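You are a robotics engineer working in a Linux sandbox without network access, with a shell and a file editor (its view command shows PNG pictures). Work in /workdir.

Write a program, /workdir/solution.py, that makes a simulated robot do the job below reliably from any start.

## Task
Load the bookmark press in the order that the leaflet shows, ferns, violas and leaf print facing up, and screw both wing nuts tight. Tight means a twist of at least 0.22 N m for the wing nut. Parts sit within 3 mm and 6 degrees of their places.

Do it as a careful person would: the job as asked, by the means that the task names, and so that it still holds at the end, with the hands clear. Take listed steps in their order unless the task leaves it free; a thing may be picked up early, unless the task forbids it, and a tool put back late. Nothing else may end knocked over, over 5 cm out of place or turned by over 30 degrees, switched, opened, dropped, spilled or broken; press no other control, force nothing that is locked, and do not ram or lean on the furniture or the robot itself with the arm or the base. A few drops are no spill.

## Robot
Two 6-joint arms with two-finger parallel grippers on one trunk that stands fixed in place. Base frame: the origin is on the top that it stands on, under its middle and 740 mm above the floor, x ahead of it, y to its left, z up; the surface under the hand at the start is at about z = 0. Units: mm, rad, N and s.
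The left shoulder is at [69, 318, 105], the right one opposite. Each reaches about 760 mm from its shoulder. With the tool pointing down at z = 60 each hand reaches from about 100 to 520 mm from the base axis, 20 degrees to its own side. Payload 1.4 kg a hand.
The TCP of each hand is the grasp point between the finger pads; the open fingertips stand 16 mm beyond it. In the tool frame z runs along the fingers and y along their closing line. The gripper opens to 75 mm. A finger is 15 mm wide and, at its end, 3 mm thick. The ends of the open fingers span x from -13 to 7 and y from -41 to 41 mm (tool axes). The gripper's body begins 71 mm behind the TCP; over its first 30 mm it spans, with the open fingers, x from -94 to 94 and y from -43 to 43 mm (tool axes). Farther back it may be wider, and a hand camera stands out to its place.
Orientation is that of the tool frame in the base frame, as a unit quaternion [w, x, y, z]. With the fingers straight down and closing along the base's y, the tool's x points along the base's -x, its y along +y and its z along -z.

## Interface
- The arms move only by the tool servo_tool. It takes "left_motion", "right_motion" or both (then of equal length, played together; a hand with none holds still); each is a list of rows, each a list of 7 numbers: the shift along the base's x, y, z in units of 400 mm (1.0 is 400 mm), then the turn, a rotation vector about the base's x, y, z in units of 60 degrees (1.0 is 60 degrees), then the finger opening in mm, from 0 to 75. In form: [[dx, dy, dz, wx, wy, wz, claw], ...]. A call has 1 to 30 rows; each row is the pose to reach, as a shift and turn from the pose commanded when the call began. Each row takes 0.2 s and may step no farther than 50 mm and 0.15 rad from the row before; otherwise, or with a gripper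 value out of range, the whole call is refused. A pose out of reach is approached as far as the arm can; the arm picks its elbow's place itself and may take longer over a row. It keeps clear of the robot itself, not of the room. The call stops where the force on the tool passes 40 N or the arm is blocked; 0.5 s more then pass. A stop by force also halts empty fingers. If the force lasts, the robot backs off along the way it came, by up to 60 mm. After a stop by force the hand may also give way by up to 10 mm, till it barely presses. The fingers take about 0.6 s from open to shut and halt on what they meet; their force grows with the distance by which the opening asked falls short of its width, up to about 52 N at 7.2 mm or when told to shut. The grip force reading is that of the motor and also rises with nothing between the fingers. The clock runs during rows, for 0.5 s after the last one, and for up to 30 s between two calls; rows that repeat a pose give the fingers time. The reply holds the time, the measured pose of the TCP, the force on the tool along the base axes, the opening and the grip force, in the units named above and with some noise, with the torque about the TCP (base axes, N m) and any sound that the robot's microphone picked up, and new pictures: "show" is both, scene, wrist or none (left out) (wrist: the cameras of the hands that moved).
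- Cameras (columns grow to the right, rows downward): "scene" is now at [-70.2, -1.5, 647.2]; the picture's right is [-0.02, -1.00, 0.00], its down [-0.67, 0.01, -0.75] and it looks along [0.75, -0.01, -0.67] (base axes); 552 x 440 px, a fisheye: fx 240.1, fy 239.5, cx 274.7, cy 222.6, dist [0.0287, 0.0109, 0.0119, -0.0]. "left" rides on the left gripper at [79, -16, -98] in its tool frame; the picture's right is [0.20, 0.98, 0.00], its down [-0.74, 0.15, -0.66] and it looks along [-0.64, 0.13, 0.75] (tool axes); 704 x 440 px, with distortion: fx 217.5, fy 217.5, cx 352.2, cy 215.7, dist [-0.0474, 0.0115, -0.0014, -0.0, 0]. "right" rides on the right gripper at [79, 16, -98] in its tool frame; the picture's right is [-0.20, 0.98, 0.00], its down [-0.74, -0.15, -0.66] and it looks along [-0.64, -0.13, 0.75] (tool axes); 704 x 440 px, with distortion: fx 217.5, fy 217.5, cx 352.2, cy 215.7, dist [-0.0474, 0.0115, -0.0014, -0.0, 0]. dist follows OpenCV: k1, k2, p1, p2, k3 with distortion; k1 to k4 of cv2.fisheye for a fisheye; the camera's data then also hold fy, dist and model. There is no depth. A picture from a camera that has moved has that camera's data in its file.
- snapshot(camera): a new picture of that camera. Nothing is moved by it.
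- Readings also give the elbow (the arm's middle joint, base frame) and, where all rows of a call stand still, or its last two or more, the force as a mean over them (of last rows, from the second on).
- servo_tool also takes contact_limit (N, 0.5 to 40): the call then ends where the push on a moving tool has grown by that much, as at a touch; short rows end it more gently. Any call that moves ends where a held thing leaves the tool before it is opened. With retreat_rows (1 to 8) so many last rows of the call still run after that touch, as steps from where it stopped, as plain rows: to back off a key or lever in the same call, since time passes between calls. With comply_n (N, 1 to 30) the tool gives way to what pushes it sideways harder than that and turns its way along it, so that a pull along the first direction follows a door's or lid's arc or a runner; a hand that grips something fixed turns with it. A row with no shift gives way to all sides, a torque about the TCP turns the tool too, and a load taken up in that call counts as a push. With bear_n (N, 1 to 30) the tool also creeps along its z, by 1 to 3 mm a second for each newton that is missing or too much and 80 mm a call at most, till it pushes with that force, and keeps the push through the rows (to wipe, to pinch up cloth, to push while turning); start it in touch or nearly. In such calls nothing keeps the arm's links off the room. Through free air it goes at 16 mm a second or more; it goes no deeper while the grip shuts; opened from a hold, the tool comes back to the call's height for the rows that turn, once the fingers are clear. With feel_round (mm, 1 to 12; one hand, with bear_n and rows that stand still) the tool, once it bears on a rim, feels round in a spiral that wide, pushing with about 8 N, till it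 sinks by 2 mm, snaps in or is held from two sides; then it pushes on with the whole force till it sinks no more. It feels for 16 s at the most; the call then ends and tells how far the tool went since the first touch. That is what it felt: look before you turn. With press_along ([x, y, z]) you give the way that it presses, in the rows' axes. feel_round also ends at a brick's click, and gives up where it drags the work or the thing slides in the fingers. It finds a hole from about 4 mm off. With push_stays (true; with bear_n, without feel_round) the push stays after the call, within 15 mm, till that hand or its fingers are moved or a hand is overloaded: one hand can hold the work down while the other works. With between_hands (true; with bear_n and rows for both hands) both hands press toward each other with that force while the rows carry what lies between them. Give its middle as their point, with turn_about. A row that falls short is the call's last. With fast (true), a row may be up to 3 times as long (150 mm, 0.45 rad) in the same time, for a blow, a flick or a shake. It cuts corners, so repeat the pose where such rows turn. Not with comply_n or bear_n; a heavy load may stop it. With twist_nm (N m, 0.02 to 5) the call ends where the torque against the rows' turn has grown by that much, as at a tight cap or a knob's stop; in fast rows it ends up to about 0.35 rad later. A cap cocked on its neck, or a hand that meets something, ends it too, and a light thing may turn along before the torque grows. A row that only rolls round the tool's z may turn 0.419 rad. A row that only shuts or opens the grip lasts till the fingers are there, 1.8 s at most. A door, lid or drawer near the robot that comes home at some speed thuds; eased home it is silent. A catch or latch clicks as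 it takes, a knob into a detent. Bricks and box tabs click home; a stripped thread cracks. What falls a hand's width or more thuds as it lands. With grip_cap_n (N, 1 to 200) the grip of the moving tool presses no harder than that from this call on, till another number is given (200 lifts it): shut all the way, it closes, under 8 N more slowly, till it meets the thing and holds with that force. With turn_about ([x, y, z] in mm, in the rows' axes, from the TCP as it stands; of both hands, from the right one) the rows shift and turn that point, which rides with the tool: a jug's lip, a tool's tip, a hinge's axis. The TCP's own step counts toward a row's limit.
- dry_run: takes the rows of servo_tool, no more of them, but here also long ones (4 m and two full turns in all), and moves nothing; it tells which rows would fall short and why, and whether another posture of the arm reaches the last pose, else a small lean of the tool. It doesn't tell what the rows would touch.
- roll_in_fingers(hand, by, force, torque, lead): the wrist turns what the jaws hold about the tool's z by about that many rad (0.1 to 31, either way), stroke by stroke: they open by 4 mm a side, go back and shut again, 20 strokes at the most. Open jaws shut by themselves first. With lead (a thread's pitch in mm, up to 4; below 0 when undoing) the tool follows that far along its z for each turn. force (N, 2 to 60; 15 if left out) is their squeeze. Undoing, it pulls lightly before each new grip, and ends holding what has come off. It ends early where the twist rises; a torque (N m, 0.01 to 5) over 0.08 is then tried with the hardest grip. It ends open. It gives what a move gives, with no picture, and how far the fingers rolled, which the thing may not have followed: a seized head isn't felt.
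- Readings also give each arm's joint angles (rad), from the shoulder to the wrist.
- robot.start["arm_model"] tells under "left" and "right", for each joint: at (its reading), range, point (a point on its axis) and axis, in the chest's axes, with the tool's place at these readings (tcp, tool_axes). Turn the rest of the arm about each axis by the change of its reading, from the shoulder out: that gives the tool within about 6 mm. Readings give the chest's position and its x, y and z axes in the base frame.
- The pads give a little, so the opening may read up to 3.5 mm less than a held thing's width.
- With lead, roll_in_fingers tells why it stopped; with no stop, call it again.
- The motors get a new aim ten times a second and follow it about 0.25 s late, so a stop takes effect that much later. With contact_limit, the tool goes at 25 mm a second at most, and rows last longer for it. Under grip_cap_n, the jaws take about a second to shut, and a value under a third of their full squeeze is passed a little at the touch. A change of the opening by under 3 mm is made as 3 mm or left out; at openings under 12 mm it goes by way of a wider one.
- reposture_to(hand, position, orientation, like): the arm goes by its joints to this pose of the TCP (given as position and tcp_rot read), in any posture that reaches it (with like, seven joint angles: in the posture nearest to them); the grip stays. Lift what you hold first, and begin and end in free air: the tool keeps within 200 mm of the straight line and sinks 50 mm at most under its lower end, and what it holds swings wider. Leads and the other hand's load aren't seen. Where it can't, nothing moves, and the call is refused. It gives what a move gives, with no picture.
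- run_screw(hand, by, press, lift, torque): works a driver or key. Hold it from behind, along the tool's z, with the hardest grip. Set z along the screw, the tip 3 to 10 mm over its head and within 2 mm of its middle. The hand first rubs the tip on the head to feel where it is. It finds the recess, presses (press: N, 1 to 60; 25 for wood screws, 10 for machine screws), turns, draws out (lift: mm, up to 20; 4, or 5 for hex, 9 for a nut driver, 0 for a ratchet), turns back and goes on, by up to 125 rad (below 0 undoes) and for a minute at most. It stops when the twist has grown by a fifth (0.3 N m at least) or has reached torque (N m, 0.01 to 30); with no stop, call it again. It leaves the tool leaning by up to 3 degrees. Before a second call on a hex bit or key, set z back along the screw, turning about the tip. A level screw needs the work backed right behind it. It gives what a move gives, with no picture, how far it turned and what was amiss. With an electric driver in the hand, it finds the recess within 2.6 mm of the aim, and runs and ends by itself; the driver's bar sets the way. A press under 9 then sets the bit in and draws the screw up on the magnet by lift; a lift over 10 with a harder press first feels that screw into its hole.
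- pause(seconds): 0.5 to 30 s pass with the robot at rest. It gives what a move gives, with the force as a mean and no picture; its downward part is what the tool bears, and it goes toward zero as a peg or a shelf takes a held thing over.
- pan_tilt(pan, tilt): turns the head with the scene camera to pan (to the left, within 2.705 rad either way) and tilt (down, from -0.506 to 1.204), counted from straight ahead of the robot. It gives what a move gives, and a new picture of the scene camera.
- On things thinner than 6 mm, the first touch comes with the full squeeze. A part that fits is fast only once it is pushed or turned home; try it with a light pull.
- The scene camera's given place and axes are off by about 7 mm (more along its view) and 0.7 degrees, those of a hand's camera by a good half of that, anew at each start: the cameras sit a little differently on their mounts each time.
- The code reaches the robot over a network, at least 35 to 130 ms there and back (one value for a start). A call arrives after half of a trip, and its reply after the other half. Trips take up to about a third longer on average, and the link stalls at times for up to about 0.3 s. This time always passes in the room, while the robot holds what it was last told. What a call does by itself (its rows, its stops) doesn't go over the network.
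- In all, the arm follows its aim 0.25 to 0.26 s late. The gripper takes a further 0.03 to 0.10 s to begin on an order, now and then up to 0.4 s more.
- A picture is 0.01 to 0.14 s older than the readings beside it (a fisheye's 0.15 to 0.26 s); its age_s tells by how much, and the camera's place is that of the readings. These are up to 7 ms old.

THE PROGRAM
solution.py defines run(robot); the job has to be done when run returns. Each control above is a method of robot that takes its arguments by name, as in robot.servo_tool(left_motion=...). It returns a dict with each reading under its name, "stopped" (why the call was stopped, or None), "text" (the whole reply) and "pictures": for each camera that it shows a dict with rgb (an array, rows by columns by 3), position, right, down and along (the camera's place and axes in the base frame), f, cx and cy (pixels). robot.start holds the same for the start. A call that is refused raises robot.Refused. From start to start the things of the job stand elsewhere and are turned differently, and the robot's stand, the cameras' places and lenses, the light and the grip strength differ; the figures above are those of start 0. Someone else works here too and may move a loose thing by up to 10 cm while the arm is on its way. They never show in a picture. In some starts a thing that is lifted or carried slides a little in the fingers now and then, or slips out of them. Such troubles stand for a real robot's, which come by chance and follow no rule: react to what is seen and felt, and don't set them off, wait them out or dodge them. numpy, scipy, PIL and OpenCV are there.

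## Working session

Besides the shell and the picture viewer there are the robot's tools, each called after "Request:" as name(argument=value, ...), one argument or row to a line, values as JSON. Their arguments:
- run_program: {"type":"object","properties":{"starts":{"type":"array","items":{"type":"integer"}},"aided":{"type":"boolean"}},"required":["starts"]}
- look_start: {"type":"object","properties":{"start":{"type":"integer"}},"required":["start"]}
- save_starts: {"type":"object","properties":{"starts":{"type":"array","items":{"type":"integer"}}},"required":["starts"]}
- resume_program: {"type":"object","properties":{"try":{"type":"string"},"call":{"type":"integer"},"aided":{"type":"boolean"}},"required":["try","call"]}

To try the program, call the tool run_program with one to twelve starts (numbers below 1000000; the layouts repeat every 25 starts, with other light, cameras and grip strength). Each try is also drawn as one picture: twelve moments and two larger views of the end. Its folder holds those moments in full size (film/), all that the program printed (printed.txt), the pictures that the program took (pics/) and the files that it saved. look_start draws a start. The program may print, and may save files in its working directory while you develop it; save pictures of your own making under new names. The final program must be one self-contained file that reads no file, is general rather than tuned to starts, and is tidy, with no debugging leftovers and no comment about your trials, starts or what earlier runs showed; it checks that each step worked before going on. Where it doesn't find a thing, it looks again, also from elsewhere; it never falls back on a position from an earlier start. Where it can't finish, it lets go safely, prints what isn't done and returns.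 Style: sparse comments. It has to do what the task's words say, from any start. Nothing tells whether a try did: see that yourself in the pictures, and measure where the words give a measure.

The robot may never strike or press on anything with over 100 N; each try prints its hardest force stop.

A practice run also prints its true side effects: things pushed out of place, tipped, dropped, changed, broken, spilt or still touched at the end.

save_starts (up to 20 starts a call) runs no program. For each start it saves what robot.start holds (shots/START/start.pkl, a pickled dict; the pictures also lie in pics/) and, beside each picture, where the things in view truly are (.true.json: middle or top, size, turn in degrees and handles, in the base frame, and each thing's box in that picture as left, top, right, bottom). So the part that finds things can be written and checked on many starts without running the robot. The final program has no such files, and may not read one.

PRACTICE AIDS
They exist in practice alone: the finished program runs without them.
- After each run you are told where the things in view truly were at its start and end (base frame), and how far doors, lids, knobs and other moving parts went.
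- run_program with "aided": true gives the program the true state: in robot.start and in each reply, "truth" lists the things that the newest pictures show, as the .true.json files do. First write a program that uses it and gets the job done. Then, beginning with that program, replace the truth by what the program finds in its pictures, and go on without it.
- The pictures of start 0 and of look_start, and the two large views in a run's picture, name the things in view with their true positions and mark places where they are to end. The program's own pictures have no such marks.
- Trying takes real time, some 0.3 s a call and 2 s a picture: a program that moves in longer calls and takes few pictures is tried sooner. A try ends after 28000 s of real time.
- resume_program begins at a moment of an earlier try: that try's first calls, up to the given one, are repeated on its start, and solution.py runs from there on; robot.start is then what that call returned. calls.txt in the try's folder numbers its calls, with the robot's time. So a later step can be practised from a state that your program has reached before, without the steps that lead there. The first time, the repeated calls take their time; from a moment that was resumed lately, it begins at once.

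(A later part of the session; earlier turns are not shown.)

```bash
cd /workdir && cat src/j_carry.py src/i_find.py
```

```text
# ---------------------------------------------------------------- carrying

# Tool poses in a thing's frame, how awkward each is, the fingers' opening, their force and the width that they hold.
Grip = namedtuple('Grip', 'tools costs opening force width')

# Poses to put a thing in, their costs, the heights above them that it passes, the angle by which
# a tool pose is unfit for them, and the hands that may do it.
Goals = namedtuple('Goals', 'poses costs heights unfit hands')
Plan = namedtuple('Plan', 'cost hand thing grip tool goal')
LEEWAY = 2.5


def wing_grip(tilt=0., end=0., depth=6.5):
    return shift(z=WING_WIDEST) @ turn(X, tilt) @ turn(Z, end + np.pi / 2) @ DOWN @ shift(z=depth - TIP)


def nut_grips():
    """By the tips of the wings, by the faces of the hub with the fingers short of the wings, and across the hub."""
    end, tilt, roll, less = grid((0, np.pi), np.arange(-175, 181, 5) * DEG, (0, -.15, .15), (0, 1.2, 3))
    depth = np.where(abs(tilt) < .4, 6.5, 4.5) + 19 * abs(np.sin(roll) * np.sin(tilt)) - less
    wings = turn(Z, roll) @ wing_grip(tilt, end, depth), 15 * abs(roll) + less * (1 + less * abs(np.sin(tilt)))
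    side, end, pitch = grid((0, np.pi), (0, np.pi), np.arange(-25, 26, 5) * DEG)
    hub = (level(0, 0, HUB_HEIGHT / 2, side + pitch) @ turn(X, np.pi / 2) @ turn(Z, end)
           @ shift(z=-TIP - 4 - 3 * abs(pitch)))
    faces = [Grip(hub, abs(pitch) / (12 * DEG) + cost, opening, 18, HUB_HEIGHT - .5) for opening, cost in ((26, 0), (16, 3))]
    end, roll, pitch = grid((0, np.pi), (0, -.4, .4), np.arange(-175, 181, 5) * DEG)
    tips = shift(z=np.minimum(1.8 + 4 * abs(pitch), 5)) @ downward(end + roll, pitch)
    tools, costs = tips @ shift(z=2 * (abs(pitch) > .8) - TIP), 15 * abs(roll) + 5 * np.minimum(abs(pitch), 1.5)
    across = [Grip(tools, costs + cost, opening, 18, 2 * HUB_RADIUS - .5) for opening, cost in ((30, 8), (22, 11))]
    return [Grip(*wings, 54, 18, WING_SPAN), *faces, *across]


@lru_cache(None)
def grips(kind):
    if kind == 'nut':
        return nut_grips()
    if kind == 'washer':
        yaw, pitch, depth = grid(np.arange(24) * 15 * DEG, np.arange(-32, 33, 8) * DEG, (5, 3.5, 2.6))
        tools = turn(Z, yaw) @ shift(z=-depth) @ downward(0, pitch) @ shift(z=-TIP)
        return [Grip(tools, abs(pitch) / (8 * DEG) + 5 - depth, 36, 12, 22.8)]
    if kind == 'base':
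        end, offset, pitch = grid((0, np.pi), (0, 12), np.arange(-16, 17, 4) * DEG)
        tips, costs = turn(Z, end) @ shift(-offset, 0, 7) @ downward(0, pitch), abs(pitch) / (6 * DEG) + offset / 12
    else:
        end, offset, pitch, lean, less = grid((0, np.pi), (-20, 0, 14, 28, 48, 72), np.arange(-24, 25, 6) * DEG,
                                              np.arange(-12, 13, 3) * DEG, (0, 2, 3.5, 4.7))
        thin = THICKNESS[kind] < 5
        depth = np.where(lean, 5.3, 6.5 if thin else 8) + 25 * abs(np.sin(lean)) - less
        tips = turn(Z, end) @ shift(-offset, 0, -depth) @ downward(0, pitch, lean)
        costs = abs(pitch) / (12 * DEG) + abs(lean) / (3 * DEG) + abs(offset - 20) / (30 if thin else 15) + 1.5 * less
    return [Grip(tips @ shift(z=-TIP), costs, 63, {'top': 25, 'base': 35}.get(kind, 10), 49.6)]


def tilt_of(tools):
    return np.arccos(np.clip(-tools[..., 2, 2], -1, 1))


def tilt_beyond(limit):
    return lambda tools: tilt_of(tools) - limit * DEG


def rise(tools, opened):
    """How far the tool must rise for its lower finger to keep its height while the fingers open by so much."""
    return abs(tools[..., 2, 1]) * opened / 2


def parting(grip):
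    """How far the fingers open to let go."""
    return max(grip.opening, 28)


def strain(hand, tools, heights, least=.03):
    """How hard it is for the arm to hold these poses at these heights above them; infinite if it cannot."""
    q = np.array([hand.joints(shift(z=height) @ tools) for height in heights])
    room, folded = joint_room(q).min(0), np.maximum(q[0, ..., 2] - 2.2, 0)
    costs = 12 * np.maximum(.2 - room, 0) + 8 * folded + norm(tools[..., :2, 3] - hand.foot[:2]) / 200 + tilt_of(tools)
    return np.where(room > least, costs, np.inf)


def settled(thing, T):
    """The thing as it comes to rest when it is let go in this pose on the table."""
    if thing.kind != 'nut':
        return thing.at(T, standing(3, 3 if thing.print else .1))
    return Finder.settled_nut(level(*T[:2, 3], 0, yaw_of(T)) if T[2, 2] > .8 else T)


class Carrier(Finder):
    leeway = LEEWAY

    def roomy(self, hand, tools, heights, opening, skip):
        q = hand.joints(np.array([shift(z=height) @ tools for height in heights]))
        good = self.clearance(hand, q, opening, skip, floor=-2.2).min(0) > self.leeway
        if good.any():
            good[good] = self.unhindered(hand, q[-1, good])
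        return good

    def placings(self, hand, thing, grip, goals, slack=0.):
        """Plans that put a thing held by one of these grips at one of the goals, the cheapest first."""
        ends = goals.poses[:, None] @ grip.tools
        goal, tool = np.nonzero(goals.unfit(ends) < slack)
        if not len(goal):
            return
        ends = ends[goal, tool]
        totals = grip.costs[tool] + goals.costs[goal] + strain(hand, ends, goals.heights, .005 if slack else .03)
        order, used = np.argsort(totals)[:min(600, np.isfinite(totals).sum())], set()
        skip = [thing] + self.all('base') * bool(thing.kind == 'base' or goals.poses[0, 2, 3] > 40)
        for begin in range(0, len(order), 60):
            batch = order[begin:begin + 60]
            opened = shift(z=10 * slack + rise(ends[batch], parting(grip) - grip.width)) @ ends[batch]
            for k in batch[self.roomy(hand, opened, goals.heights, parting(grip), skip)]:
                if goal[k] not in used:
                    used.add(goal[k])
                    yield Plan(totals[k], hand, thing, grip, grip.tools[tool[k]], goals.poses[goal[k]])

    def plans(self, thing, goals, count=1):
        """The cheapest ways to take the thing and put it at one of the goals."""
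        found, graze = [], 3.6 * (thing.kind == 'washer')
        for hand, grip in itertools.product(goals.hands, grips(thing.kind)):
            tools = thing.pose @ grip.tools
            costs = np.where(tilt_of(tools) < 52 * DEG, grip.costs + .5 * (not hand.calibrated), np.inf)
            costs[np.isfinite(costs)] += strain(hand, tools[np.isfinite(costs)], (0, 14))
            usable = np.argsort(costs)[:min(900, np.isfinite(costs).sum())]
            usable = usable[self.roomy(hand, tools[usable], (graze, 14), grip.opening, [thing])]
            if thing.kind in THICKNESS:
                usable = usable[self.clearance(hand, hand.joints(tools[usable]), grip.width, [thing], floor=-2.2) > 1.6]
            usable = usable[::len(usable) * len(goals.poses) // 60000 + 1]
            grip = grip._replace(tools=grip.tools[usable], costs=costs[usable])
            found += itertools.islice(self.placings(hand, thing, grip, goals), count)
        return sorted(found, key=lambda plan: plan.cost)

    def elbow_room(self, thing, poses):
        """Distance of the thing in these poses from all other things, the robot's feet and the area's border."""
        balls = thing.balls()
        points = apply(poses, balls[:, :3])
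        room = [other.distance(points * [1, 1, .2]) for other in self.all() if other is not thing]
        room += [norm(points[..., :2] - foot[:2]) - 75 for foot in (0 * Z, *(hand.foot for hand in self.hands))]
        return (np.min(room + [self.inside(points) - BORDER + 30], 0) - balls[:, 3]).min(-1)

    def remoteness(self, places):
        """Grows as these places leave the zone in which a hand works with ease."""
        reach = np.min([abs(norm((places - hand.foot)[:, :2]) - 330) + 40 * (not hand.calibrated)
                        for hand in self.hands], 0)
        return (np.maximum(reach - 60, 0) + np.maximum(240 - places[:, 0], 0)) / 30

    def table_goals(self, thing, upright=False):
        """Random free places on the table; a nut rights itself if it is let go leaning a little."""
        x, y, yaw, lean = self.random.uniform((100, -600, -np.pi, -1), (560, 600, np.pi, 1), (12000, 4)).T
        poses, costs, lean = level(x, y, 0, yaw), 0 * x, np.cbrt(lean) * 33 * DEG
        if upright:
            poses, costs = shift(z=HUB_RADIUS * abs(np.sin(lean)) + .3) @ poses @ turn(X, lean), abs(lean) / (15 * DEG)
        elif thing.kind == 'nut':
            way = self.random.integers(1, 3, len(x))
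            poses = shift(z=HUB_LEVELS[way] + .2) @ poses @ turn(X, np.sign(lean) * NUT_TILTS[way])
            poses, costs = poses @ shift(z=-HUB_HEIGHT / 2), 3. * way
        else:
            poses = shift(z=.3 - thing.corners()[:, 2].min()) @ poses
        room = self.elbow_room(thing, poses)
        hardship = np.maximum(40 - room, 0) / 10 + self.remoteness(poses[:, :3, 3])
        good = np.argsort(hardship + 4 * self.random.random(len(x)))
        good = good[room[good] > 14][:900]
        return Goals(poses[good], (costs + hardship)[good], (0, 14), tilt_beyond(64), self.hands)

    def detour(self, thing, goals, stages=2):
        """A plan that sets the thing down where it can be taken on to the goals, after so many stages at most."""
        thing.present, was = False, thing.present
        try:
            for upright in (True, False) if thing.kind == 'nut' and stages > 1 else (thing.kind == 'nut',):
                for plan in self.plans(thing, self.table_goals(thing, upright), 10):
                    moved = settled(thing, plan.goal)
                    if self.plans(moved, goals) if upright or thing.kind != 'nut' else self.detour(moved, goals, 1):
                        return plan
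        finally:
            thing.present = was

    def disturb(self, thing, T, doubt):
        """Takes it that the thing now lies about there; a nut may have rolled over and has to be found anew."""
        spread = np.maximum(np.sqrt(np.diag(covariance(thing.spread))), standing(doubt, doubt))
        self.renew(thing, T, spread).present = thing.kind != 'nut'

    def hover(self, hand, thing, tool, opening):
        """Goes over this tool pose in the thing's frame; returns the thing as seen from there, unless it has moved."""
        self.calibrate(hand)
        hand.opening, planned = opening, thing.pose @ tool
        self.travel(hand, hand.raised(planned, 45), [planned])
        view = self.look(hand)
        thing = self.confirm(view, thing)
        if norm(log6(inv(planned) @ thing.pose @ tool) * [1, 1, 1, 30, 30, 30]) > 6:
            return None
        if view is not self.views[-1]:
            self.travel(hand, hand.raised(planned, 45), [planned])
        return thing

    def pick_up(self, plan):
        """Takes the thing, unless a last look shows that it lies too far from where it was planned."""
        hand, grip = plan.hand, plan.grip
        thing = self.hover(hand, plan.thing, plan.tool, max(grip.opening + 6, 42))
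        if not thing:
            return False
        hand.opening, target = grip.opening, thing.pose @ plan.tool
        try:
            if hand.creep(target, (14, 9, 5, 2, 0)) > 4:
                raise Trouble(f'the fingers do not get around the {thing.kind}')
            hand.grip(0, grip_cap_n=grip.force)
            if abs(hand.gap - grip.width) > 3.5:
                raise Trouble(f'the fingers missed the {thing.kind}')
        except Trouble:
            self.disturb(thing, thing.pose, 3)
            raise
        hand.held, hand.hold, hand.grasp, thing.present = thing, grip, inv(hand.tool()) @ thing.pose, False
        hand.glide(shift(z=14) @ target, hand.raised(target, 45), step=12.)
        self.leeway = LEEWAY
        self.inspect(hand)
        return True

    def inspect(self, hand):
        view = self.look(hand)
        if abs(hand.gap - hand.hold.width) > 4:
            raise Trouble(f'the {hand.held.kind} has slipped')
        return view

    def goals_for(self, hand, goals, slack):
        """The goals that suit the thing as it now lies in the fingers, the best first."""
        grip = hand.hold._replace(tools=inv(hand.grasp)[None], costs=np.zeros(1))
        return (plan.goal for plan in self.placings(hand, hand.held, grip, goals, slack))

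    def goal_for(self, hand, goals):
        for goal in self.goals_for(hand, goals, 8 * DEG):
            return goal
        raise Trouble(f'the {hand.held.kind} lies awkwardly in the fingers')

    def let_go(self, hand):
        tool, width, growth = hand.aimed(), hand.gap, parting(hand.hold) + 2 - hand.gap
        for opened in np.linspace(0, growth, int(rise(tool, growth) / 2.5) + 2)[1:]:
            hand.run([hand.joints(shift(z=rise(tool, opened - 3)) @ tool)], width + opened)
        hand.held, back = None, hand.aimed() @ shift(z=-18)
        back = back if hand.reaches(back, 0) else hand.raised(hand.aimed(), 18)
        hand.glide(back, step=8., rest=0)
        hand.glide(hand.raised(back, 32), opening=max(hand.opening, 42))

    def set_down(self, hand, goal):
        thing = hand.held
        self.travel(hand, hand.raised(goal @ inv(hand.grasp), 45), [goal @ inv(hand.grasp)])
        self.inspect(hand)
        hand.creep(goal @ inv(hand.grasp), (12, 6, 2.5, 0))
        thing = self.add(settled(thing, goal))
        self.let_go(hand)
        view = self.look(hand)
        return self.search(thing, [thing.middle()], [view]) if thing.kind == 'nut' else self.confirm(view, thing)

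    def lay_aside(self, hand, near=None):
        """Sets the held thing down on the table, if it can be at the given pose or near it."""
        uprights = (True, False) if near is None else (near[2, 2] > .8,)
        for slack, upright in itertools.product((2 * DEG, 12 * DEG), uprights if hand.held.kind == 'nut' else (False,)):
            goals = self.table_goals(hand.held, upright)
            if near is not None:
                poses = np.concatenate([near[None], goals.poses])
                goals = goals._replace(poses=poses, costs=np.r_[-2, goals.costs] + norm(poses - near)[:, :3].sum(1) / 50)
            for goal in self.goals_for(hand, goals, slack):
                return self.set_down(hand, goal)
        raise Trouble(f'there is no place for the {hand.held.kind}')

    def drags(self, thing):
        """Hand, first tool pose and stroke of ways to push the thing to a handier place, the best first."""
        level_frame = level(*thing.middle()[:2], 0, yaw_of(thing.pose))
        heading, yaw, lean, back, length = grid(np.arange(0, 360, 90 if thing.print else 45) * DEG,
                                                np.arange(12) * 30 * DEG, np.arange(0, 43, 6) * DEG, (6, 10, 15), (45, 75))
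        ways = (level_frame @ turn(Z, heading))[:, :3, 0]
        corners = apply(thing.pose, thing.corners())
        behind = (ways @ (thing.middle() - corners).T).max(1) + back
        tips = (thing.middle() - behind[:, None] * ways) * [1, 1, 0] + max(thing.middle()[2] - 5, 2) * Z
        strokes, moves = (length + back)[:, None] * ways, np.vstack([0 * Z, length[:, None] * ways])
< truncated lines 274-373 >

    def overlaps(self, thing, others):
        points = apply(thing.pose, thing.balls()[:, :3]) * [1, 1, 0]
        return any((other.distance(points + other.middle() * Z) < 1).mean() > .25 for other in others)

    def explore(self):
        """Finds the leaflet and the long things with the head camera, moving the arms out of its way."""
        sought, found, leaflets = [unplaced(kind) for kind in LONG_THINGS], [], []
        for attempt in range(6):
            view = self.overview((0, 0, .3, -.3, .15, -.15)[attempt])
            if not any(fit.score > .6 and fit.share > .8 for fit in leaflets):
                leaflets.append(find_leaflet(view))
            self.things = []
            self.add(Thing('leaflet', max(leaflets, key=lambda fit: fit.score * fit.share ** .3).pose,
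                           [15, 5, 12, DEG, 2 * DEG, DEG]))
            self.blank_out(view)
            found += long_things(view, sought)
            merits = {}
            for merit, thing, T in sorted(found, key=lambda item: -item[0]):
                thing = thing.at(T, thing.spread * [1.2, 1.2, 1, 1, 1, .8])
                if (merit > .2 and len(self.all(thing.kind)) < LONG_THINGS[thing.kind]
                        and not self.overlaps(thing, self.all(*LONG_THINGS))):
                    merits[self.add(thing)] = merit
            for thing, other in itertools.permutations(merits, 2):
                if merits[thing] > .45 and norm(thing.middle() - other.middle()) < 250:
                    self.admit(thing)
            self.solve()
            if attempt and len(merits) == sum(LONG_THINGS.values()) and min(merits.values()) > .42 - .04 * attempt:
                break
            self.uncover()

    def add_rests(self):
        """The rests are mostly hidden; they lie under the raised plates and toward the darker side of a lone one."""
        plates = [plate for plate in self.all('fern', 'viola', 'spacer') if plate.pose[2, 3] > 14]
        for plate in plates:
            T, sides = level(*plate.pose[:2, 3], 0, yaw_of(plate.pose)), [0]
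            if sum(norm(other.middle() - plate.middle()) < 100 for other in plates) == 1:
                strip = on_plane(grid(np.arange(-64, 65, 8), np.arange(32, 105, 6)).T, 3.)
                sides.append(min((-1, 1), key=lambda side: self.brightness(apply(T, strip * [1, side, 1]))))
            for side in sides:
                self.add(Thing('rest', T @ shift(y=side * 76.), standing(2, 1)))

    def brightness(self, points):
        points = points[np.min([thing.distance(points + 10 * Z) for thing in self.all(*LOOKS)], 0) > 12]
        values = np.concatenate([patch(view, np.eye(4), points[view.covers(points)])[:, 0] - table_tone(view)[0]
                                 for view in self.overviews + self.views])
        return np.median(values) if len(values) else 0.

    def vacant(self, places, kind, views=()):
        """Which places are clear of the leaflet, the robot and known things of this kind, also as the views see them."""
        known = [thing.middle() for thing in self.all(kind)]
        known += [apply(base.pose, (side * STUD_X, 0, 50)) for base in self.all('base')
                  for side in (self.nuts if kind == 'nut' else self.washers)]
        room = [thing.distance(places) - 8 for thing in self.all('leaflet')]
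        room += [norm((places - hand.foot)[..., :2]) - 60 for hand in self.hands]
        for middle in known:
            room.append(norm(places - middle) - 16)
            room += [norm(np.cross(places - middle, unit(places - view.camera[:3, 3]))) - 12 for view in views]
        return np.min(room, 0) > 0

    def fitted(self, thing, views):
        """The thing fitted to these views, or None unless two of them show it and it is not one already known."""
        for view in views:
            view.things.append(thing)
        self.add(thing)
        self.review(views)
        thing.present = False
        thing.present = self.vacant(thing.middle(), thing.kind) and sum(thing in view.sightings for view in views) > 1
        return thing if thing.present else self.forget(thing)

    def spot_nut(self, views, near, radius):
        places = near * [1, 1, 0] + on_plane(grid(*[np.arange(-radius, radius + 1, 5.)] * 2).T, 9.)
        places = places[self.vacant(places, 'nut', views[-2:])]
        for _ in range(3):
            merits = brass_spots(views, places) if len(places) else np.zeros(1)
            if merits.max() < .25:
                return None
            place = places[np.argmax(merits)]
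            close = self.views_of(place, 3)
            nearby = place + grid(*[np.arange(-18, 19, 3.)] * 2, (0, 6, 12, 20)).T
            best = np.argmax(brass_spots(close, nearby) + self.vacant(nearby, 'nut'))
            merit, T = nut_pose(close, nearby[best], self.random)
            nut = merit > .55 and self.fitted(self.settled_nut(T), close)
            if nut:
                return nut
            if merit <= .55 or not self.vacant(T[:3, 3], 'nut'):
                places = places[norm(places - place) > 30]

    @staticmethod
    def settled_nut(T):
        """The nut near this pose, taken to rest on the table where it nearly does."""
        hub, tilt = apply(T, HUB_HEIGHT / 2 * Z), np.arctan2(norm(T[:2, 2]), T[2, 2])
        way = np.argmin(abs(NUT_TILTS - tilt))
        across, astray = unit(np.cross(Z, T[:3, 2])), NUT_TILTS[way] - tilt
        if abs(astray) > .45 or hub[2] > HUB_LEVELS[way] + 2.6:
            return Thing('nut', T, spread_of(2, 2, 8, 8, 8))
        rested = pose(on_plane(hub[:2], HUB_LEVELS[way]), rot(astray * across) @ T[:3, :3])
        doubt = covariance(spread_of(2, .5, 8, 8, 8))
        doubt[3:, 3:] -= (np.outer(across, across) if way else np.diag([1, 1, 0])) * (7.7 * DEG) ** 2
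        carry = adjoint(shift(z=HUB_HEIGHT / 2) @ pose(axes=rested[:3, :3].T))
        return Thing('nut', rested @ shift(z=-HUB_HEIGHT / 2), carry @ doubt @ carry.T)

    def settled_washer(self, washer):
        """The washer, taken to lie flat on what is under it where it nearly does."""
        heights = np.arange(0, washer.pose[2, 3], .25)
        points = ring(washer.middle() * [1, 1, 0], 6.3, 5)[:, None, :3] + np.outer(heights, Z)
        solid = np.any([thing.distance(points) < .1 for thing in self.all(*LOOKS, 'rest')], 0)
        top = np.median(np.max(heights * solid, 1, initial=0)) + WASHER_THICK
        if washer.pose[2, 2] < .98 or washer.pose[2, 3] > top + 1.5:
            return washer
        return self.renew(washer, shift(*washer.pose[:2, 3], top), spread_of(1, .1, .2, .2, .1))

    def spot_washer(self, views, near, radius):
        steps = np.arange(-radius, radius + 1, 2.5)
        places = near * [1, 1, 0] + grid(steps, steps, (WASHER_THICK, 10, WASHER_TOP, 48)).T
        places = places[self.vacant(places, 'washer', views[-2:])]
        for _ in range(3):
            merits = washer_merit(views, pose(places)) if len(places) else np.zeros(1)
            if merits.max() < .15:
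                return None
            place = places[np.argmax(merits)]
            close = self.views_of(place, 3)
            ray = (place - views[-1].camera[:3, 3]) / (place - views[-1].camera[:3, 3])[2]
            line = place + np.outer(np.arange(2, 51, 2) - place[2], ray)
            nearby = (line[:, None] + on_plane(grid(*[np.arange(-14, 15, 2.)] * 2).T, 0)).reshape(-1, 3)
            centre = nearby[np.argmax(washer_merit(close, pose(nearby)) + 9 * self.vacant(nearby, 'washer'))]
            washer = self.fitted(Thing('washer', pose(centre), spread_of(2, 2, 12, 12, .1)), close)
            if washer and washer_merit(close, washer.pose[None])[0] > .12:
                return self.settled_washer(washer)
            if washer:
                self.forget(washer)
            places = places[cdist(places, line).min(1) > 20]

    def spot_long(self, view, lost):
        self.blank_out(view)
        if lost.kind in THICKNESS:
            sought = [lost.at(shift(z=z), spread_of(8, 8, 10, 5, 4)) for z in (14., 40.)]
        else:
            sought = [lost.at(np.eye(4), standing(8, 4))]
        for merit, thing, T in sorted(sum((long_things(view, [one]) for one in sought), []), key=lambda item: -item[0]):
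            flipped = lost.kind == 'base' and T[:3, 0] @ lost.pose[:3, 0] < 0
            thing = thing.at(T @ turn(Z, np.pi * flipped), thing.spread)
            twins = [other for other in self.all(*LOOKS) if other.print == thing.print]
            if merit > .25 and self.inside(thing.middle()) > -100 and not self.overlaps(thing, twins):
                self.add(thing)
                with suppress(Trouble):
                    close = self.views_of(thing.middle(), 2, above=30., radius=70.)
                    self.review(close)
                    if (all(thing in one.sightings and one.astray[thing] < 8 for one in close)
                            and np.mean([one.fits[thing].score for one in close]) > .52
                            and any(unmistakable(one, thing) for one in close)
                            and apply(thing.pose, thing.corners())[:, 2].min() > -4
                            and not any(map(thing.coincides, self.all(*LOOKS)))):
                        return thing
                self.forget(thing)

    def spot(self, lost, views, near, radius):
        if lost.print:
            return self.spot_long(views[-1], lost)
        return (self.spot_nut if lost.kind == 'nut' else self.spot_washer)(views, near, radius)

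    def search(self, lost, anchors, views=()):
        """Finds a thing whose place is not known: in these views, then looking ever farther around the anchors."""
        lost.present, seen, middle = False, [], np.mean(anchors, 0)
        found = self.spot(lost, views, middle, 300 if len(views) > 2 else 130) if views else None
        for attempt in range(12):
            if found:
                break
            with suppress(Trouble):
                if attempt % 4 == 2 and lost.kind != 'washer':
                    self.uncover()
                    found = self.spot(lost, [self.overview()], middle, 400)
                    continue
                places = PLACES[self.inside(PLACES) > (-60 if lost.print else BORDER - 50)]
                fresh = np.min([norm(places - place) for place in seen] + [np.full(len(places), 150)], 0)
                if lost not in self.things:
                    fresh -= 50 * np.any([view.covers(places, .55) for view in self.views], 0)
                seen.append(places[np.argmax(3 * fresh - cdist(places, anchors[:1 + len(seen)]).min(1))])
                found = self.spot(lost, [self.view_of(seen[-1], 50., radius=90.)], seen[-1], 160)
        if not found:
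            raise Trouble(f'a {lost.kind} cannot be found')
        return self.admit(found)

    def recognise(self, view, thing):
        """The thing as this close view shows it, or None if it is not there."""
        if thing.kind == 'nut':
            brass = evidence([view], 'nut', thing.pose[None], NUT_BODY).mean()
            return thing if thing in view.sightings and brass + view.fits[thing].score > .9 else None
        if thing.kind == 'washer':
            return thing if thing in view.sightings and washer_merit([view], thing.pose[None])[0] > .05 else None
        near = view.fits[thing].score if thing in view.sightings and view.astray[thing] < 5.5 else 0.
        spread = np.maximum(np.sqrt(np.diag(covariance(thing.spread))), spread_of(8, 0, 0, 0, 4))
        wide = locate(view, thing.model, thing.pose, spread)
        if (wide.score > max(.5, near + .07) and wide.share > .3
                and resembles(view, wide.pose @ shift(z=thing.top), thing.print)):
            view.sightings.pop(thing, None)
            thing = self.renew(thing, wide.pose, spread)
            view.things.append(thing)
            view.fits[thing] = self.sight(view, thing)
            self.solve()
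        return thing if thing in view.sightings and view.astray[thing] < 10 else None

    def confirm(self, view, thing):
        """The thing as this view or one from another side shows it; it is searched for if it has gone."""
        views, place = [view], thing.middle()
        for second in (False, True):
            if second:
                views.append(self.view_of(place, place[2], radius=70. if thing.print else 25., unlike=views))
            found = self.recognise(views[-1], thing)
            if found:
                return self.admit(found)
            thing = self.latest(thing)
            views[-1].sightings.pop(thing, None)
        return self.search(thing, [place], views)

    def gather(self, kind, views=()):
        """Searches till as many loose things of this kind are known as there are."""
        while len(self.all(kind)) < self.loose[kind]:
            gone = [thing for thing in self.things if thing.kind == kind and not thing.present][-1:]
            anchors = gone + self.all(*NEIGHBOURS[kind]) or self.all()
            self.search(gone[0] if gone else unplaced(kind), [thing.middle() for thing in anchors], views)

    def clearly_seen(self, thing):
        return any(view.fits[thing].score > .56 and view.fits[thing].share > .6 and unmistakable(view, thing)
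                   for view in self.views if thing in view.sightings)

    def likeness(self, thing):
        views = [view for view in self.views if thing in view.sightings]
        odd = [odd[thing.print] for odd in (oddness(view, thing.face()) for view in views) if odd] or [1.]
        return np.median([view.fits[thing].score for view in views]) - .25 * np.median(odd)

    def take_stock(self):
        if not self.views:
            self.explore()
        self.calibrate(min(self.hands, key=lambda hand: sum(norm(t.middle() - hand.foot) for t in self.all())))
        for thing in self.all(*LONG_THINGS):
            views = [view for view in self.views if thing in view.sightings]
            if len(views) > 1:
                self.recognise(max(views, key=lambda view: view.fits[thing].share), thing)
                thing = self.latest(thing)
            if len(views) < 2 or not self.clearly_seen(thing):
                self.recognise(self.view_of(thing.middle(), 15., radius=70.), thing)
                thing = self.latest(thing)
            (self.admit if self.clearly_seen(thing) else self.forget)(thing)
        for thing in sorted(self.all(*LONG_THINGS), key=self.likeness):
            if sum(norm((thing.pose - other.pose)[:2, 3]) < 25 for other in self.all(*LONG_THINGS)) > 1:
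                self.forget(thing)
        for kind in LONG_THINGS:
            self.gather(kind)
        self.gather('nut', self.overviews + self.views)
        self.add_rests()
        for seat in self.all('board')[0].pose @ WASHER_SEATS:
            washer = self.add(Thing('washer', seat, standing(1.5, .1)))
            for view in self.views:
                view.things.append(washer)
                self.sight(view, washer)
        self.solve()
```

```bash
cd /workdir && sed -n 270,330p src/j_carry.py; sed -n 1,50p src/i_find.py
```

```text
        corners = apply(thing.pose, thing.corners())
        behind = (ways @ (thing.middle() - corners).T).max(1) + back
        tips = (thing.middle() - behind[:, None] * ways) * [1, 1, 0] + max(thing.middle()[2] - 5, 2) * Z
        strokes, moves = (length + back)[:, None] * ways, np.vstack([0 * Z, length[:, None] * ways])
        points = apply(thing.pose, thing.balls()[:, :3]) + np.multiply.outer((.25, .5, .75, 1), moves[1:, None])
        blocked = np.min([other.distance(points).min((0, 2)) for other in self.all() if other is not thing], 0) < -1
        hardship = 4 * self.remoteness(thing.middle() + moves)
        if not thing.print:
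            hardship += np.maximum(30 - self.elbow_room(thing, pose(moves) @ thing.pose), 0) / 2
        hardship = np.where(blocked | (hardship[1:] > hardship[0] - 1), np.inf, hardship[1:])
        found = []
        for hand in self.hands:
            out = unit((thing.middle() - hand.foot) * [1, 1, 0])
            tools = pose(tips, rot(np.outer(lean, np.cross(out, Z)))) @ downward(yaw) @ shift(z=-TIP)
            costs = strain(hand, tools, (0, 14)) + strain(hand, pose(strokes) @ tools, (0,)) + 2 * lean + back / 5 + hardship
            best = np.argsort(costs)[:min(500, np.isfinite(costs).sum())]
            best = best[self.roomy(hand, tools[best], (0, 8), 2, ())]
            for share in (.33, .67, 1):
                best = best[self.roomy(hand, pose(share * strokes[best]) @ tools[best], (0,), 2, [thing])]
            found += [(costs[k], hand, inv(thing.pose) @ tools[k], strokes[k], length[k]) for k in best[:1]]
        return sorted(found, key=lambda drag: drag[0])

    def drag(self, thing):
        for _, hand, tool, stroke, length in self.drags(thing):
            thing = self.hover(hand, thing, tool, 40.)
            if thing:
                hand.grip(0, grip_cap_n=10)
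                hand.creep(thing.pose @ tool, (14, 9, 5, 2, 0), [(0, 0, TIP)])
                self.disturb(thing, pose(length * unit(stroke)) @ thing.pose, 8)
                hand.nudge(stroke, 6.)
                hand.glide(pose(8 * Z - 4 * unit(stroke)) @ hand.aimed(), hand.raised(hand.aimed(), 45))
                hand.grip(60)
            return True
        return False

    def fetch(self, kind, goals):
        """Takes a thing in a hand that can put it at one of the goals, by way of the table if need be."""
        for _ in range(9):
            self.gather(kind)
            things = self.all(kind)
            direct = sorted((plan for thing in things for plan in self.plans(thing, goals())), key=lambda p: p.cost)
            if direct:
                shaky = kind in THICKNESS and direct[0].cost > 11
                if not (shaky and self.drag(direct[0].thing)) and self.pick_up(direct[0]):
                    return direct[0].hand
                continue
            detours = sorted(filter(None, (self.detour(thing, goals()) for thing in things)), key=lambda p: p.cost)
            if detours:
                if self.pick_up(detours[0]):
                    self.lay_aside(detours[0].hand, detours[0].goal)
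            elif not any(self.drag(thing) for thing in things):
                break
        for thing in self.all(kind):
            self.renew(thing, thing.pose, thing.spread).present = False
        self.leeway = max(self.leeway - 1.5, -2)
        raise Trouble(f'the {kind} cannot be taken')
# ---------------------------------------------------------------- finding the things

LONG_THINGS = {'base': 1, 'board': 1, 'fern': 1, 'viola': 1, 'spacer': 2, 'top': 1}
NEIGHBOURS = {'base': ('board',), 'board': ('base',), 'fern': ('viola', 'rest'), 'viola': ('fern', 'rest'),
              'spacer': ('fern', 'top', 'rest'), 'top': ('spacer', 'rest'), 'washer': ('board',),
              'nut': ('board', 'base')}
# Heading and lean of the left and the right upper arm, in degrees, for one overview after the other.
STANCES = (((0, 5), (0, 5)), ((-50, 45), (-25, -15)), ((25, -15), (50, 45)), ((-30, -15), (30, -15)),
           ((50, 20), (-50, 20)), ((-15, 40), (15, 40)))
PLACES = on_plane(grid(np.arange(40, 720, 20.), np.arange(-760, 761, 20.)).T, 8.)


def unplaced(kind):
    if kind not in THICKNESS:
        return Thing(kind, np.eye(4), standing(10, 4))
    if kind == 'top':
        return Thing(kind, shift(z=22.), spread_of(10, 6, 12, 4, 4))
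    return Thing(kind, shift(z=REST_TOP + THICKNESS[kind]), spread_of(10, 1.5, 1, .5, 4))


class Finder(Watch):
    def __init__(self, robot):
        super().__init__([Hand(robot, name) for name in ('left', 'right')])
        self.robot, self.overviews, self.loose = robot, [], dict(LONG_THINGS, washer=2, nut=2)
        self.washers, self.nuts = (), {}

    def overview(self, pan=0.):
        self.robot.pan_tilt(pan=pan, tilt=1.)
        view = View(self.robot.snapshot(camera='scene')['pictures']['scene'])
        for hand in self.hands:
            view.hide_balls(*self.shade(hand, hand.q))
        view.hide_balls([(0, 0, 10), (-60, 0, 10)], [58, 58])
        self.overviews.append(view)
        return view

    def blank_out(self, view):
        for leaflet in self.all('leaflet'):
            view.hide(leaflet.pose, box_corners((-222, -152, 0), (222, 160, 0)))

    def uncover(self):
        """Swings and leans the arms so that they hide other parts of the table than in the last overview."""
        stances = np.array(STANCES[len(self.overviews) % len(STANCES)]) * DEG
        for k in np.argsort(stances[:, 1]):
            spots = self.parking(self.hands[k])
            for spot in spots[np.argsort(norm(spots[:, :2] - stances[k]))[:3]]:
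                with suppress(Trouble):
                    self.drive(self.hands[k], spot)
                    break

    def overlaps(self, thing, others):
```

```bash
cd /workdir && cat src/f_survey.py src/h_watch.py
```

```text
# ---------------------------------------------------------------- the map and the arms' errors

VIEW_NOISE = np.diag(np.r_[[.35] * 3, [.1 * DEG] * 3] ** 2)
SHAPE_NOISE = np.diag(np.r_[.15, .15, .4, .5 * DEG, .15 * DEG, .08 * DEG] ** 2)


def box_distance(points, low, high):
    beyond = np.maximum(np.subtract(low, points), points - high)
    return norm(np.maximum(beyond, 0)) + np.minimum(beyond.max(-1), 0)


class Thing:
    """A thing as long as it lies still; once it has moved, a new one takes over."""

    def __init__(self, kind, T, spread):
        self.kind, self.print = kind, kind if kind in LOOKS else None
        self.model, self.boxes = SHAPES[kind]
        self.top = {'base': BASE_TOP, 'board': BOARD_TOP}.get(kind, 0.)
        self.expect(T, spread)

    def expect(self, T, spread):
        self.pose, self.prior, self.spread, self.present = T, T, spread, True
        self.stiffness = np.linalg.inv(covariance(spread))
        return self

    def at(self, T, spread):
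        return copy.copy(self).expect(T, spread)

    def face(self):
        return self.pose @ shift(z=self.top)

    def middle(self):
        return apply(self.pose, self.corners().mean(0))

    def coincides(self, other):
        return other is not self and norm((self.face() - other.face())[:3, 3] / (20, 20, 2.7)) < 1

    def distance(self, points):
        return np.min([box_distance(apply(inv(self.pose), points), *box) for box in self.boxes], 0)

    def corners(self):
        return np.vstack([box_corners(*box) for box in self.boxes])

    def balls(self):
        """Balls (x, y, z, radius) that cover the thing."""
        balls = []
        for low, high in np.array(self.boxes, float):
            radius = (high - low).min() / 2
            lines = [np.linspace(a + radius, b - radius, int(np.ceil((b - a - 2 * radius) / 24)) + 1)
                     for a, b in zip(low, high)]
            balls += [(*centre, radius) for centre in itertools.product(*lines)]
        return np.array(balls)


class Survey:
    """Estimates the arms' errors and the things' poses together from all wrist pictures."""

    def __init__(self, hands):
        self.hands, self.things, self.views = hands, [], []
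        self.solve()

    def columns(self, item):
        size = len(ERROR_SPREAD)
        if isinstance(item, Hand):
            return np.arange(size) + size * self.hands.index(item)
        return np.arange(6) + size * len(self.hands) + 6 * self.things.index(item)

    def add(self, thing):
        self.things.append(thing)
        self.covariance = block_diag(self.covariance, np.linalg.inv(thing.stiffness))
        return thing

    def renew(self, thing, T, spread):
        thing.present = False
        return self.add(thing.at(T, spread))

    def latest(self, thing):
        """The thing, or the one that has just taken over from it."""
        return thing if thing.present else self.things[-1]

    def forget(self, thing):
        """Drops a thing that was never really there."""
        thing.present = False
        for view in self.views:
            view.sightings.pop(thing, None)
            view.things = [other for other in view.things if other is not thing]

    def doubt(self, view, thing):
        """Covariance of the thing's pose as it should appear in the view."""
        carry = adjoint(inv(thing.pose) @ view.camera)
        slope = np.c_[-carry @ view.hand.camera_slopes([view])[0], np.eye(6)]
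        used = np.r_[self.columns(view.hand), self.columns(thing)]
        return slope @ self.covariance[np.ix_(used, used)] @ slope.T + carry @ VIEW_NOISE @ carry.T + SHAPE_NOISE

    def sight(self, view, thing, widen=2.):
        view.sightings.pop(thing, None)
        if view.outline(thing.model, thing.pose)[4] < .3 or norm(view.eye(thing.pose)) > 450:
            return None
        fit = locate(view, thing.model, thing.pose, self.doubt(view, thing) * widen ** 2)
        if thing.print and thing.kind != 'base' and not resembles(view, fit.pose @ shift(z=thing.top), thing.print, .4):
            fit.score = 0.
        if fit.score > (.4 if thing.print else .36) and fit.share > .3:
            sizes, ways = np.linalg.eigh(np.linalg.solve(np.eye(6) + fit.information @ SHAPE_NOISE, fit.information))
            view.sightings[thing] = (inv(view.camera) @ fit.pose, (ways * np.sqrt(abs(sizes))).T)
        return fit

    def take(self, view):
        view.sightings, view.things = {}, [thing for thing in self.things if thing.present and thing.model]
        self.views.append(view)
        view.fits = {thing: self.sight(view, thing) for thing in view.things}
        self.solve()
        return view

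    def review(self, views):
        for view in views:
            view.fits = {thing: self.sight(view, thing) for thing in view.things}
        self.solve()

    def solve(self, scales=(30, 10, 4, 4)):
        for scale in scales:
            normal = block_diag(*[np.diag(ERROR_SPREAD ** -2.)] * len(self.hands), *[t.stiffness for t in self.things])
            pull = -normal @ np.concatenate([hand.errors for hand in self.hands]
                                            + [log6(inv(t.prior) @ t.pose) for t in self.things])
            for hand in self.hands:
                views = [view for view in self.views if view.hand is hand and view.sightings]
                for view, slope in zip(views, hand.camera_slopes(views) if views else ()):
                    used = np.concatenate([self.columns(item) for item in (hand, *view.sightings)])
                    rows, misses, trust = self.equations(view, slope, scale)
                    normal[np.ix_(used, used)] += rows.T @ trust @ rows
                    pull[used] -= rows.T @ trust @ misses
            self.covariance = np.linalg.inv(normal)
            step = self.covariance @ pull
            for hand in self.hands:
                hand.errors = hand.errors + step[self.columns(hand)]
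            for thing in self.things:
                thing.pose = thing.pose @ exp6(step[self.columns(thing)])
            for view in self.views:
                view.hand.place_view(view)

    @staticmethod
    def equations(view, slope, scale):
        roots, carries, misses, view.astray = [], [], [], {}
        for thing, (local, root) in view.sightings.items():
            carry, miss = root @ adjoint(inv(local)), root @ log6(inv(view.camera @ local) @ thing.pose)
            view.astray[thing] = np.sqrt(miss @ np.linalg.solve(np.eye(6) + carry @ VIEW_NOISE @ carry.T, miss))
            weight = 1 / np.hypot(1, view.astray[thing] / scale)
            roots.append(weight * root), carries.append(weight * carry), misses.append(weight * miss)
        carries = np.vstack(carries)
        trust = np.linalg.inv(np.eye(len(carries)) + carries @ VIEW_NOISE @ carries.T)
        return np.c_[-carries @ slope, block_diag(*roots)], np.concatenate(misses), trust


# ---------------------------------------------------------------- looking

def spread_of(aside, up, roll, pitch, yaw):
    return np.r_[aside, aside, up, np.array([roll, pitch, yaw]) * DEG]


def standing(aside, yaw):
    return spread_of(aside, .3, .2, .2, yaw)


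def posture(q):
    return np.stack([q[..., 0], q[..., 1:4].sum(-1), q[..., 4], q[..., 5]], -1)


class Watch(Room):
    def look(self, hand):
        view = hand.look()
        view.hide_balls(*self.shade(self.other(hand), self.other(hand).q))
        if hand.held:
            view.held = self.follow_grasp(hand, view)
            for box in hand.held.boxes:
                view.hide(view.tool @ hand.grasp, box_corners(*box))
        return self.take(view)

    @staticmethod
    def follow_grasp(hand, view):
        """Measures how the held thing lies in the fingers; it may have slid or pivoted. Narrow fingers hide too much."""
        carry = adjoint(inv(hand.grasp))
        fits = [locate(view, hand.held.model, view.tool @ hand.grasp, carry @ covariance(spread) @ carry.T)
                for spread in ([1.5, 1, 1.5, 3 * DEG, 3 * DEG, 2 * DEG], [6, 1, 5, 4 * DEG, 10 * DEG, 3 * DEG])]
        fit = fits[int(fits[1].score > fits[0].score + .06)]
        if fit.score > (.45 if hand.held.print else .36) and hand.gap > 15:
            hand.grasp = inv(view.tool) @ fit.pose
        return fit

    @staticmethod
    def shade(hand, q):
        """Balls that cover all that the arm may hide."""
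        centres, radii = hand.balls(q, 75, True)
        return np.vstack([centres, hand.foot, hand.foot * [1, 1, .3]]), np.r_[radii + 8, 55, 65]

    @staticmethod
    def in_sight(hand, tools, points, reach=330):
        """Which of the points the camera would see from each tool pose, with the fingers as in the last picture."""
        local = apply(inv(tools @ hand.mount), points)
        shown = hand.last_view.shows(hand.last_view.pixels(local))
        return shown & (local[..., 2] > 40) & (norm(local) < reach)

    def vantages(self, hand, centre, above=0., wide=1., count=500):
        """Random clear poses from which the camera looks toward the centre."""
        yaw, pitch, lean, ahead, aside, height = self.random.uniform(
            (-np.pi, -.4, -.4, -50 * wide, -70 * wide, 85), (np.pi, .4, .4, 50, 70 * wide, 135), (count, 6)).T
        tools = level(*centre[:2], above, yaw) @ shift(ahead, aside, height) @ downward(0, pitch, lean)
        q = hand.joints(tools)
        good = np.flatnonzero(joint_room(q) > .06)[:80]
        good = good[self.clearance(hand, q[good], 75, loaded=True) > (22 if hand.calibrated else 36)]
        return tools[good], q[good]

    def tour(self, hand, things, count):
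        """Looks at the things from postures as different as can be, to learn the arm's errors."""
        hand.look()
        views, marks = [], np.concatenate([apply(t.pose, [(x, 0, 0) for x in (-90, 0, 90)]) for t in things])
        tools, q = map(np.concatenate, zip(*[self.vantages(hand, t.middle(), 10.) for t in things]))
        shown, worth = self.in_sight(hand, tools, marks), np.ones(len(marks))
        novelty = np.full(len(q), 1.2)
        for _ in range(min(count, len(q))):
            k = np.argmax((shown @ worth) ** .5 * novelty - .1 * norm(q - hand.aim))
            novelty = np.minimum(novelty, norm((posture(q) - posture(q[k])) * [1.5, 2, 2, .6]))
            with suppress(Trouble):
                self.travel(hand, tools[k])
                worth[shown[k]] *= .6
                views.append(hand.look())
                views[-1].others = self.shade(self.other(hand), self.other(hand).q)
        if len(views) < 3:
            return
        hand.find_fingers(views)
        for view in views:
            view.hide_balls(*view.others)
            self.take(view)
        self.review(views)
        self.review(views)
        hand.calibrated = sum(bool(view.sightings) for view in views) > 2

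    def calibrate(self, hand):
        things = sorted(self.all(*LOOKS), key=lambda thing: norm(thing.middle() - hand.foot))
        things = things[:1] + [thing for thing in things[1:] if norm(thing.middle() - hand.foot) < 560]
        for _ in range(2):
            if not hand.calibrated:
                self.tour(hand, things, 8)
        if not hand.calibrated:
            raise Trouble(f'the {hand.name} camera does not find the parts')

    def view_of(self, place, above=0., hand=None, radius=25., unlike=()):
        """A close picture of the place, from another side than these views."""
        marks = place + radius * np.vstack([0 * Z, ring(0 * Z, 1, 8)[:, :3]])
        hands = [hand] if hand else sorted(self.hands, key=lambda h: norm(place - h.foot) + 200 * (not h.calibrated))
        for hand, wide in itertools.product(hands, (1, 3)):
            tools, q = self.vantages(hand, place, above, wide)
            if not len(q):
                continue
            self.calibrate(hand)
            rays = (tools @ hand.mount)[:, :3, 3] - place
            merit = self.in_sight(hand, tools, marks, 480).mean(1) * 4 - norm(rays) / 100 - .15 * norm(q - hand.aim)
            for view in unlike:
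                merit += 2 * np.minimum(norm(unit(rays) - unit(view.camera[:3, 3] - place)), .7)
            for k in np.argsort(-merit)[:3]:
                with suppress(Trouble):
                    self.travel(hand, tools[k])
                    return self.look(hand)
        raise Trouble('no arm can look there')

    def views_of(self, place, count, **options):
        views = []
        for _ in range(count):
            views.append(self.view_of(place, unlike=views, **options))
        return views
```

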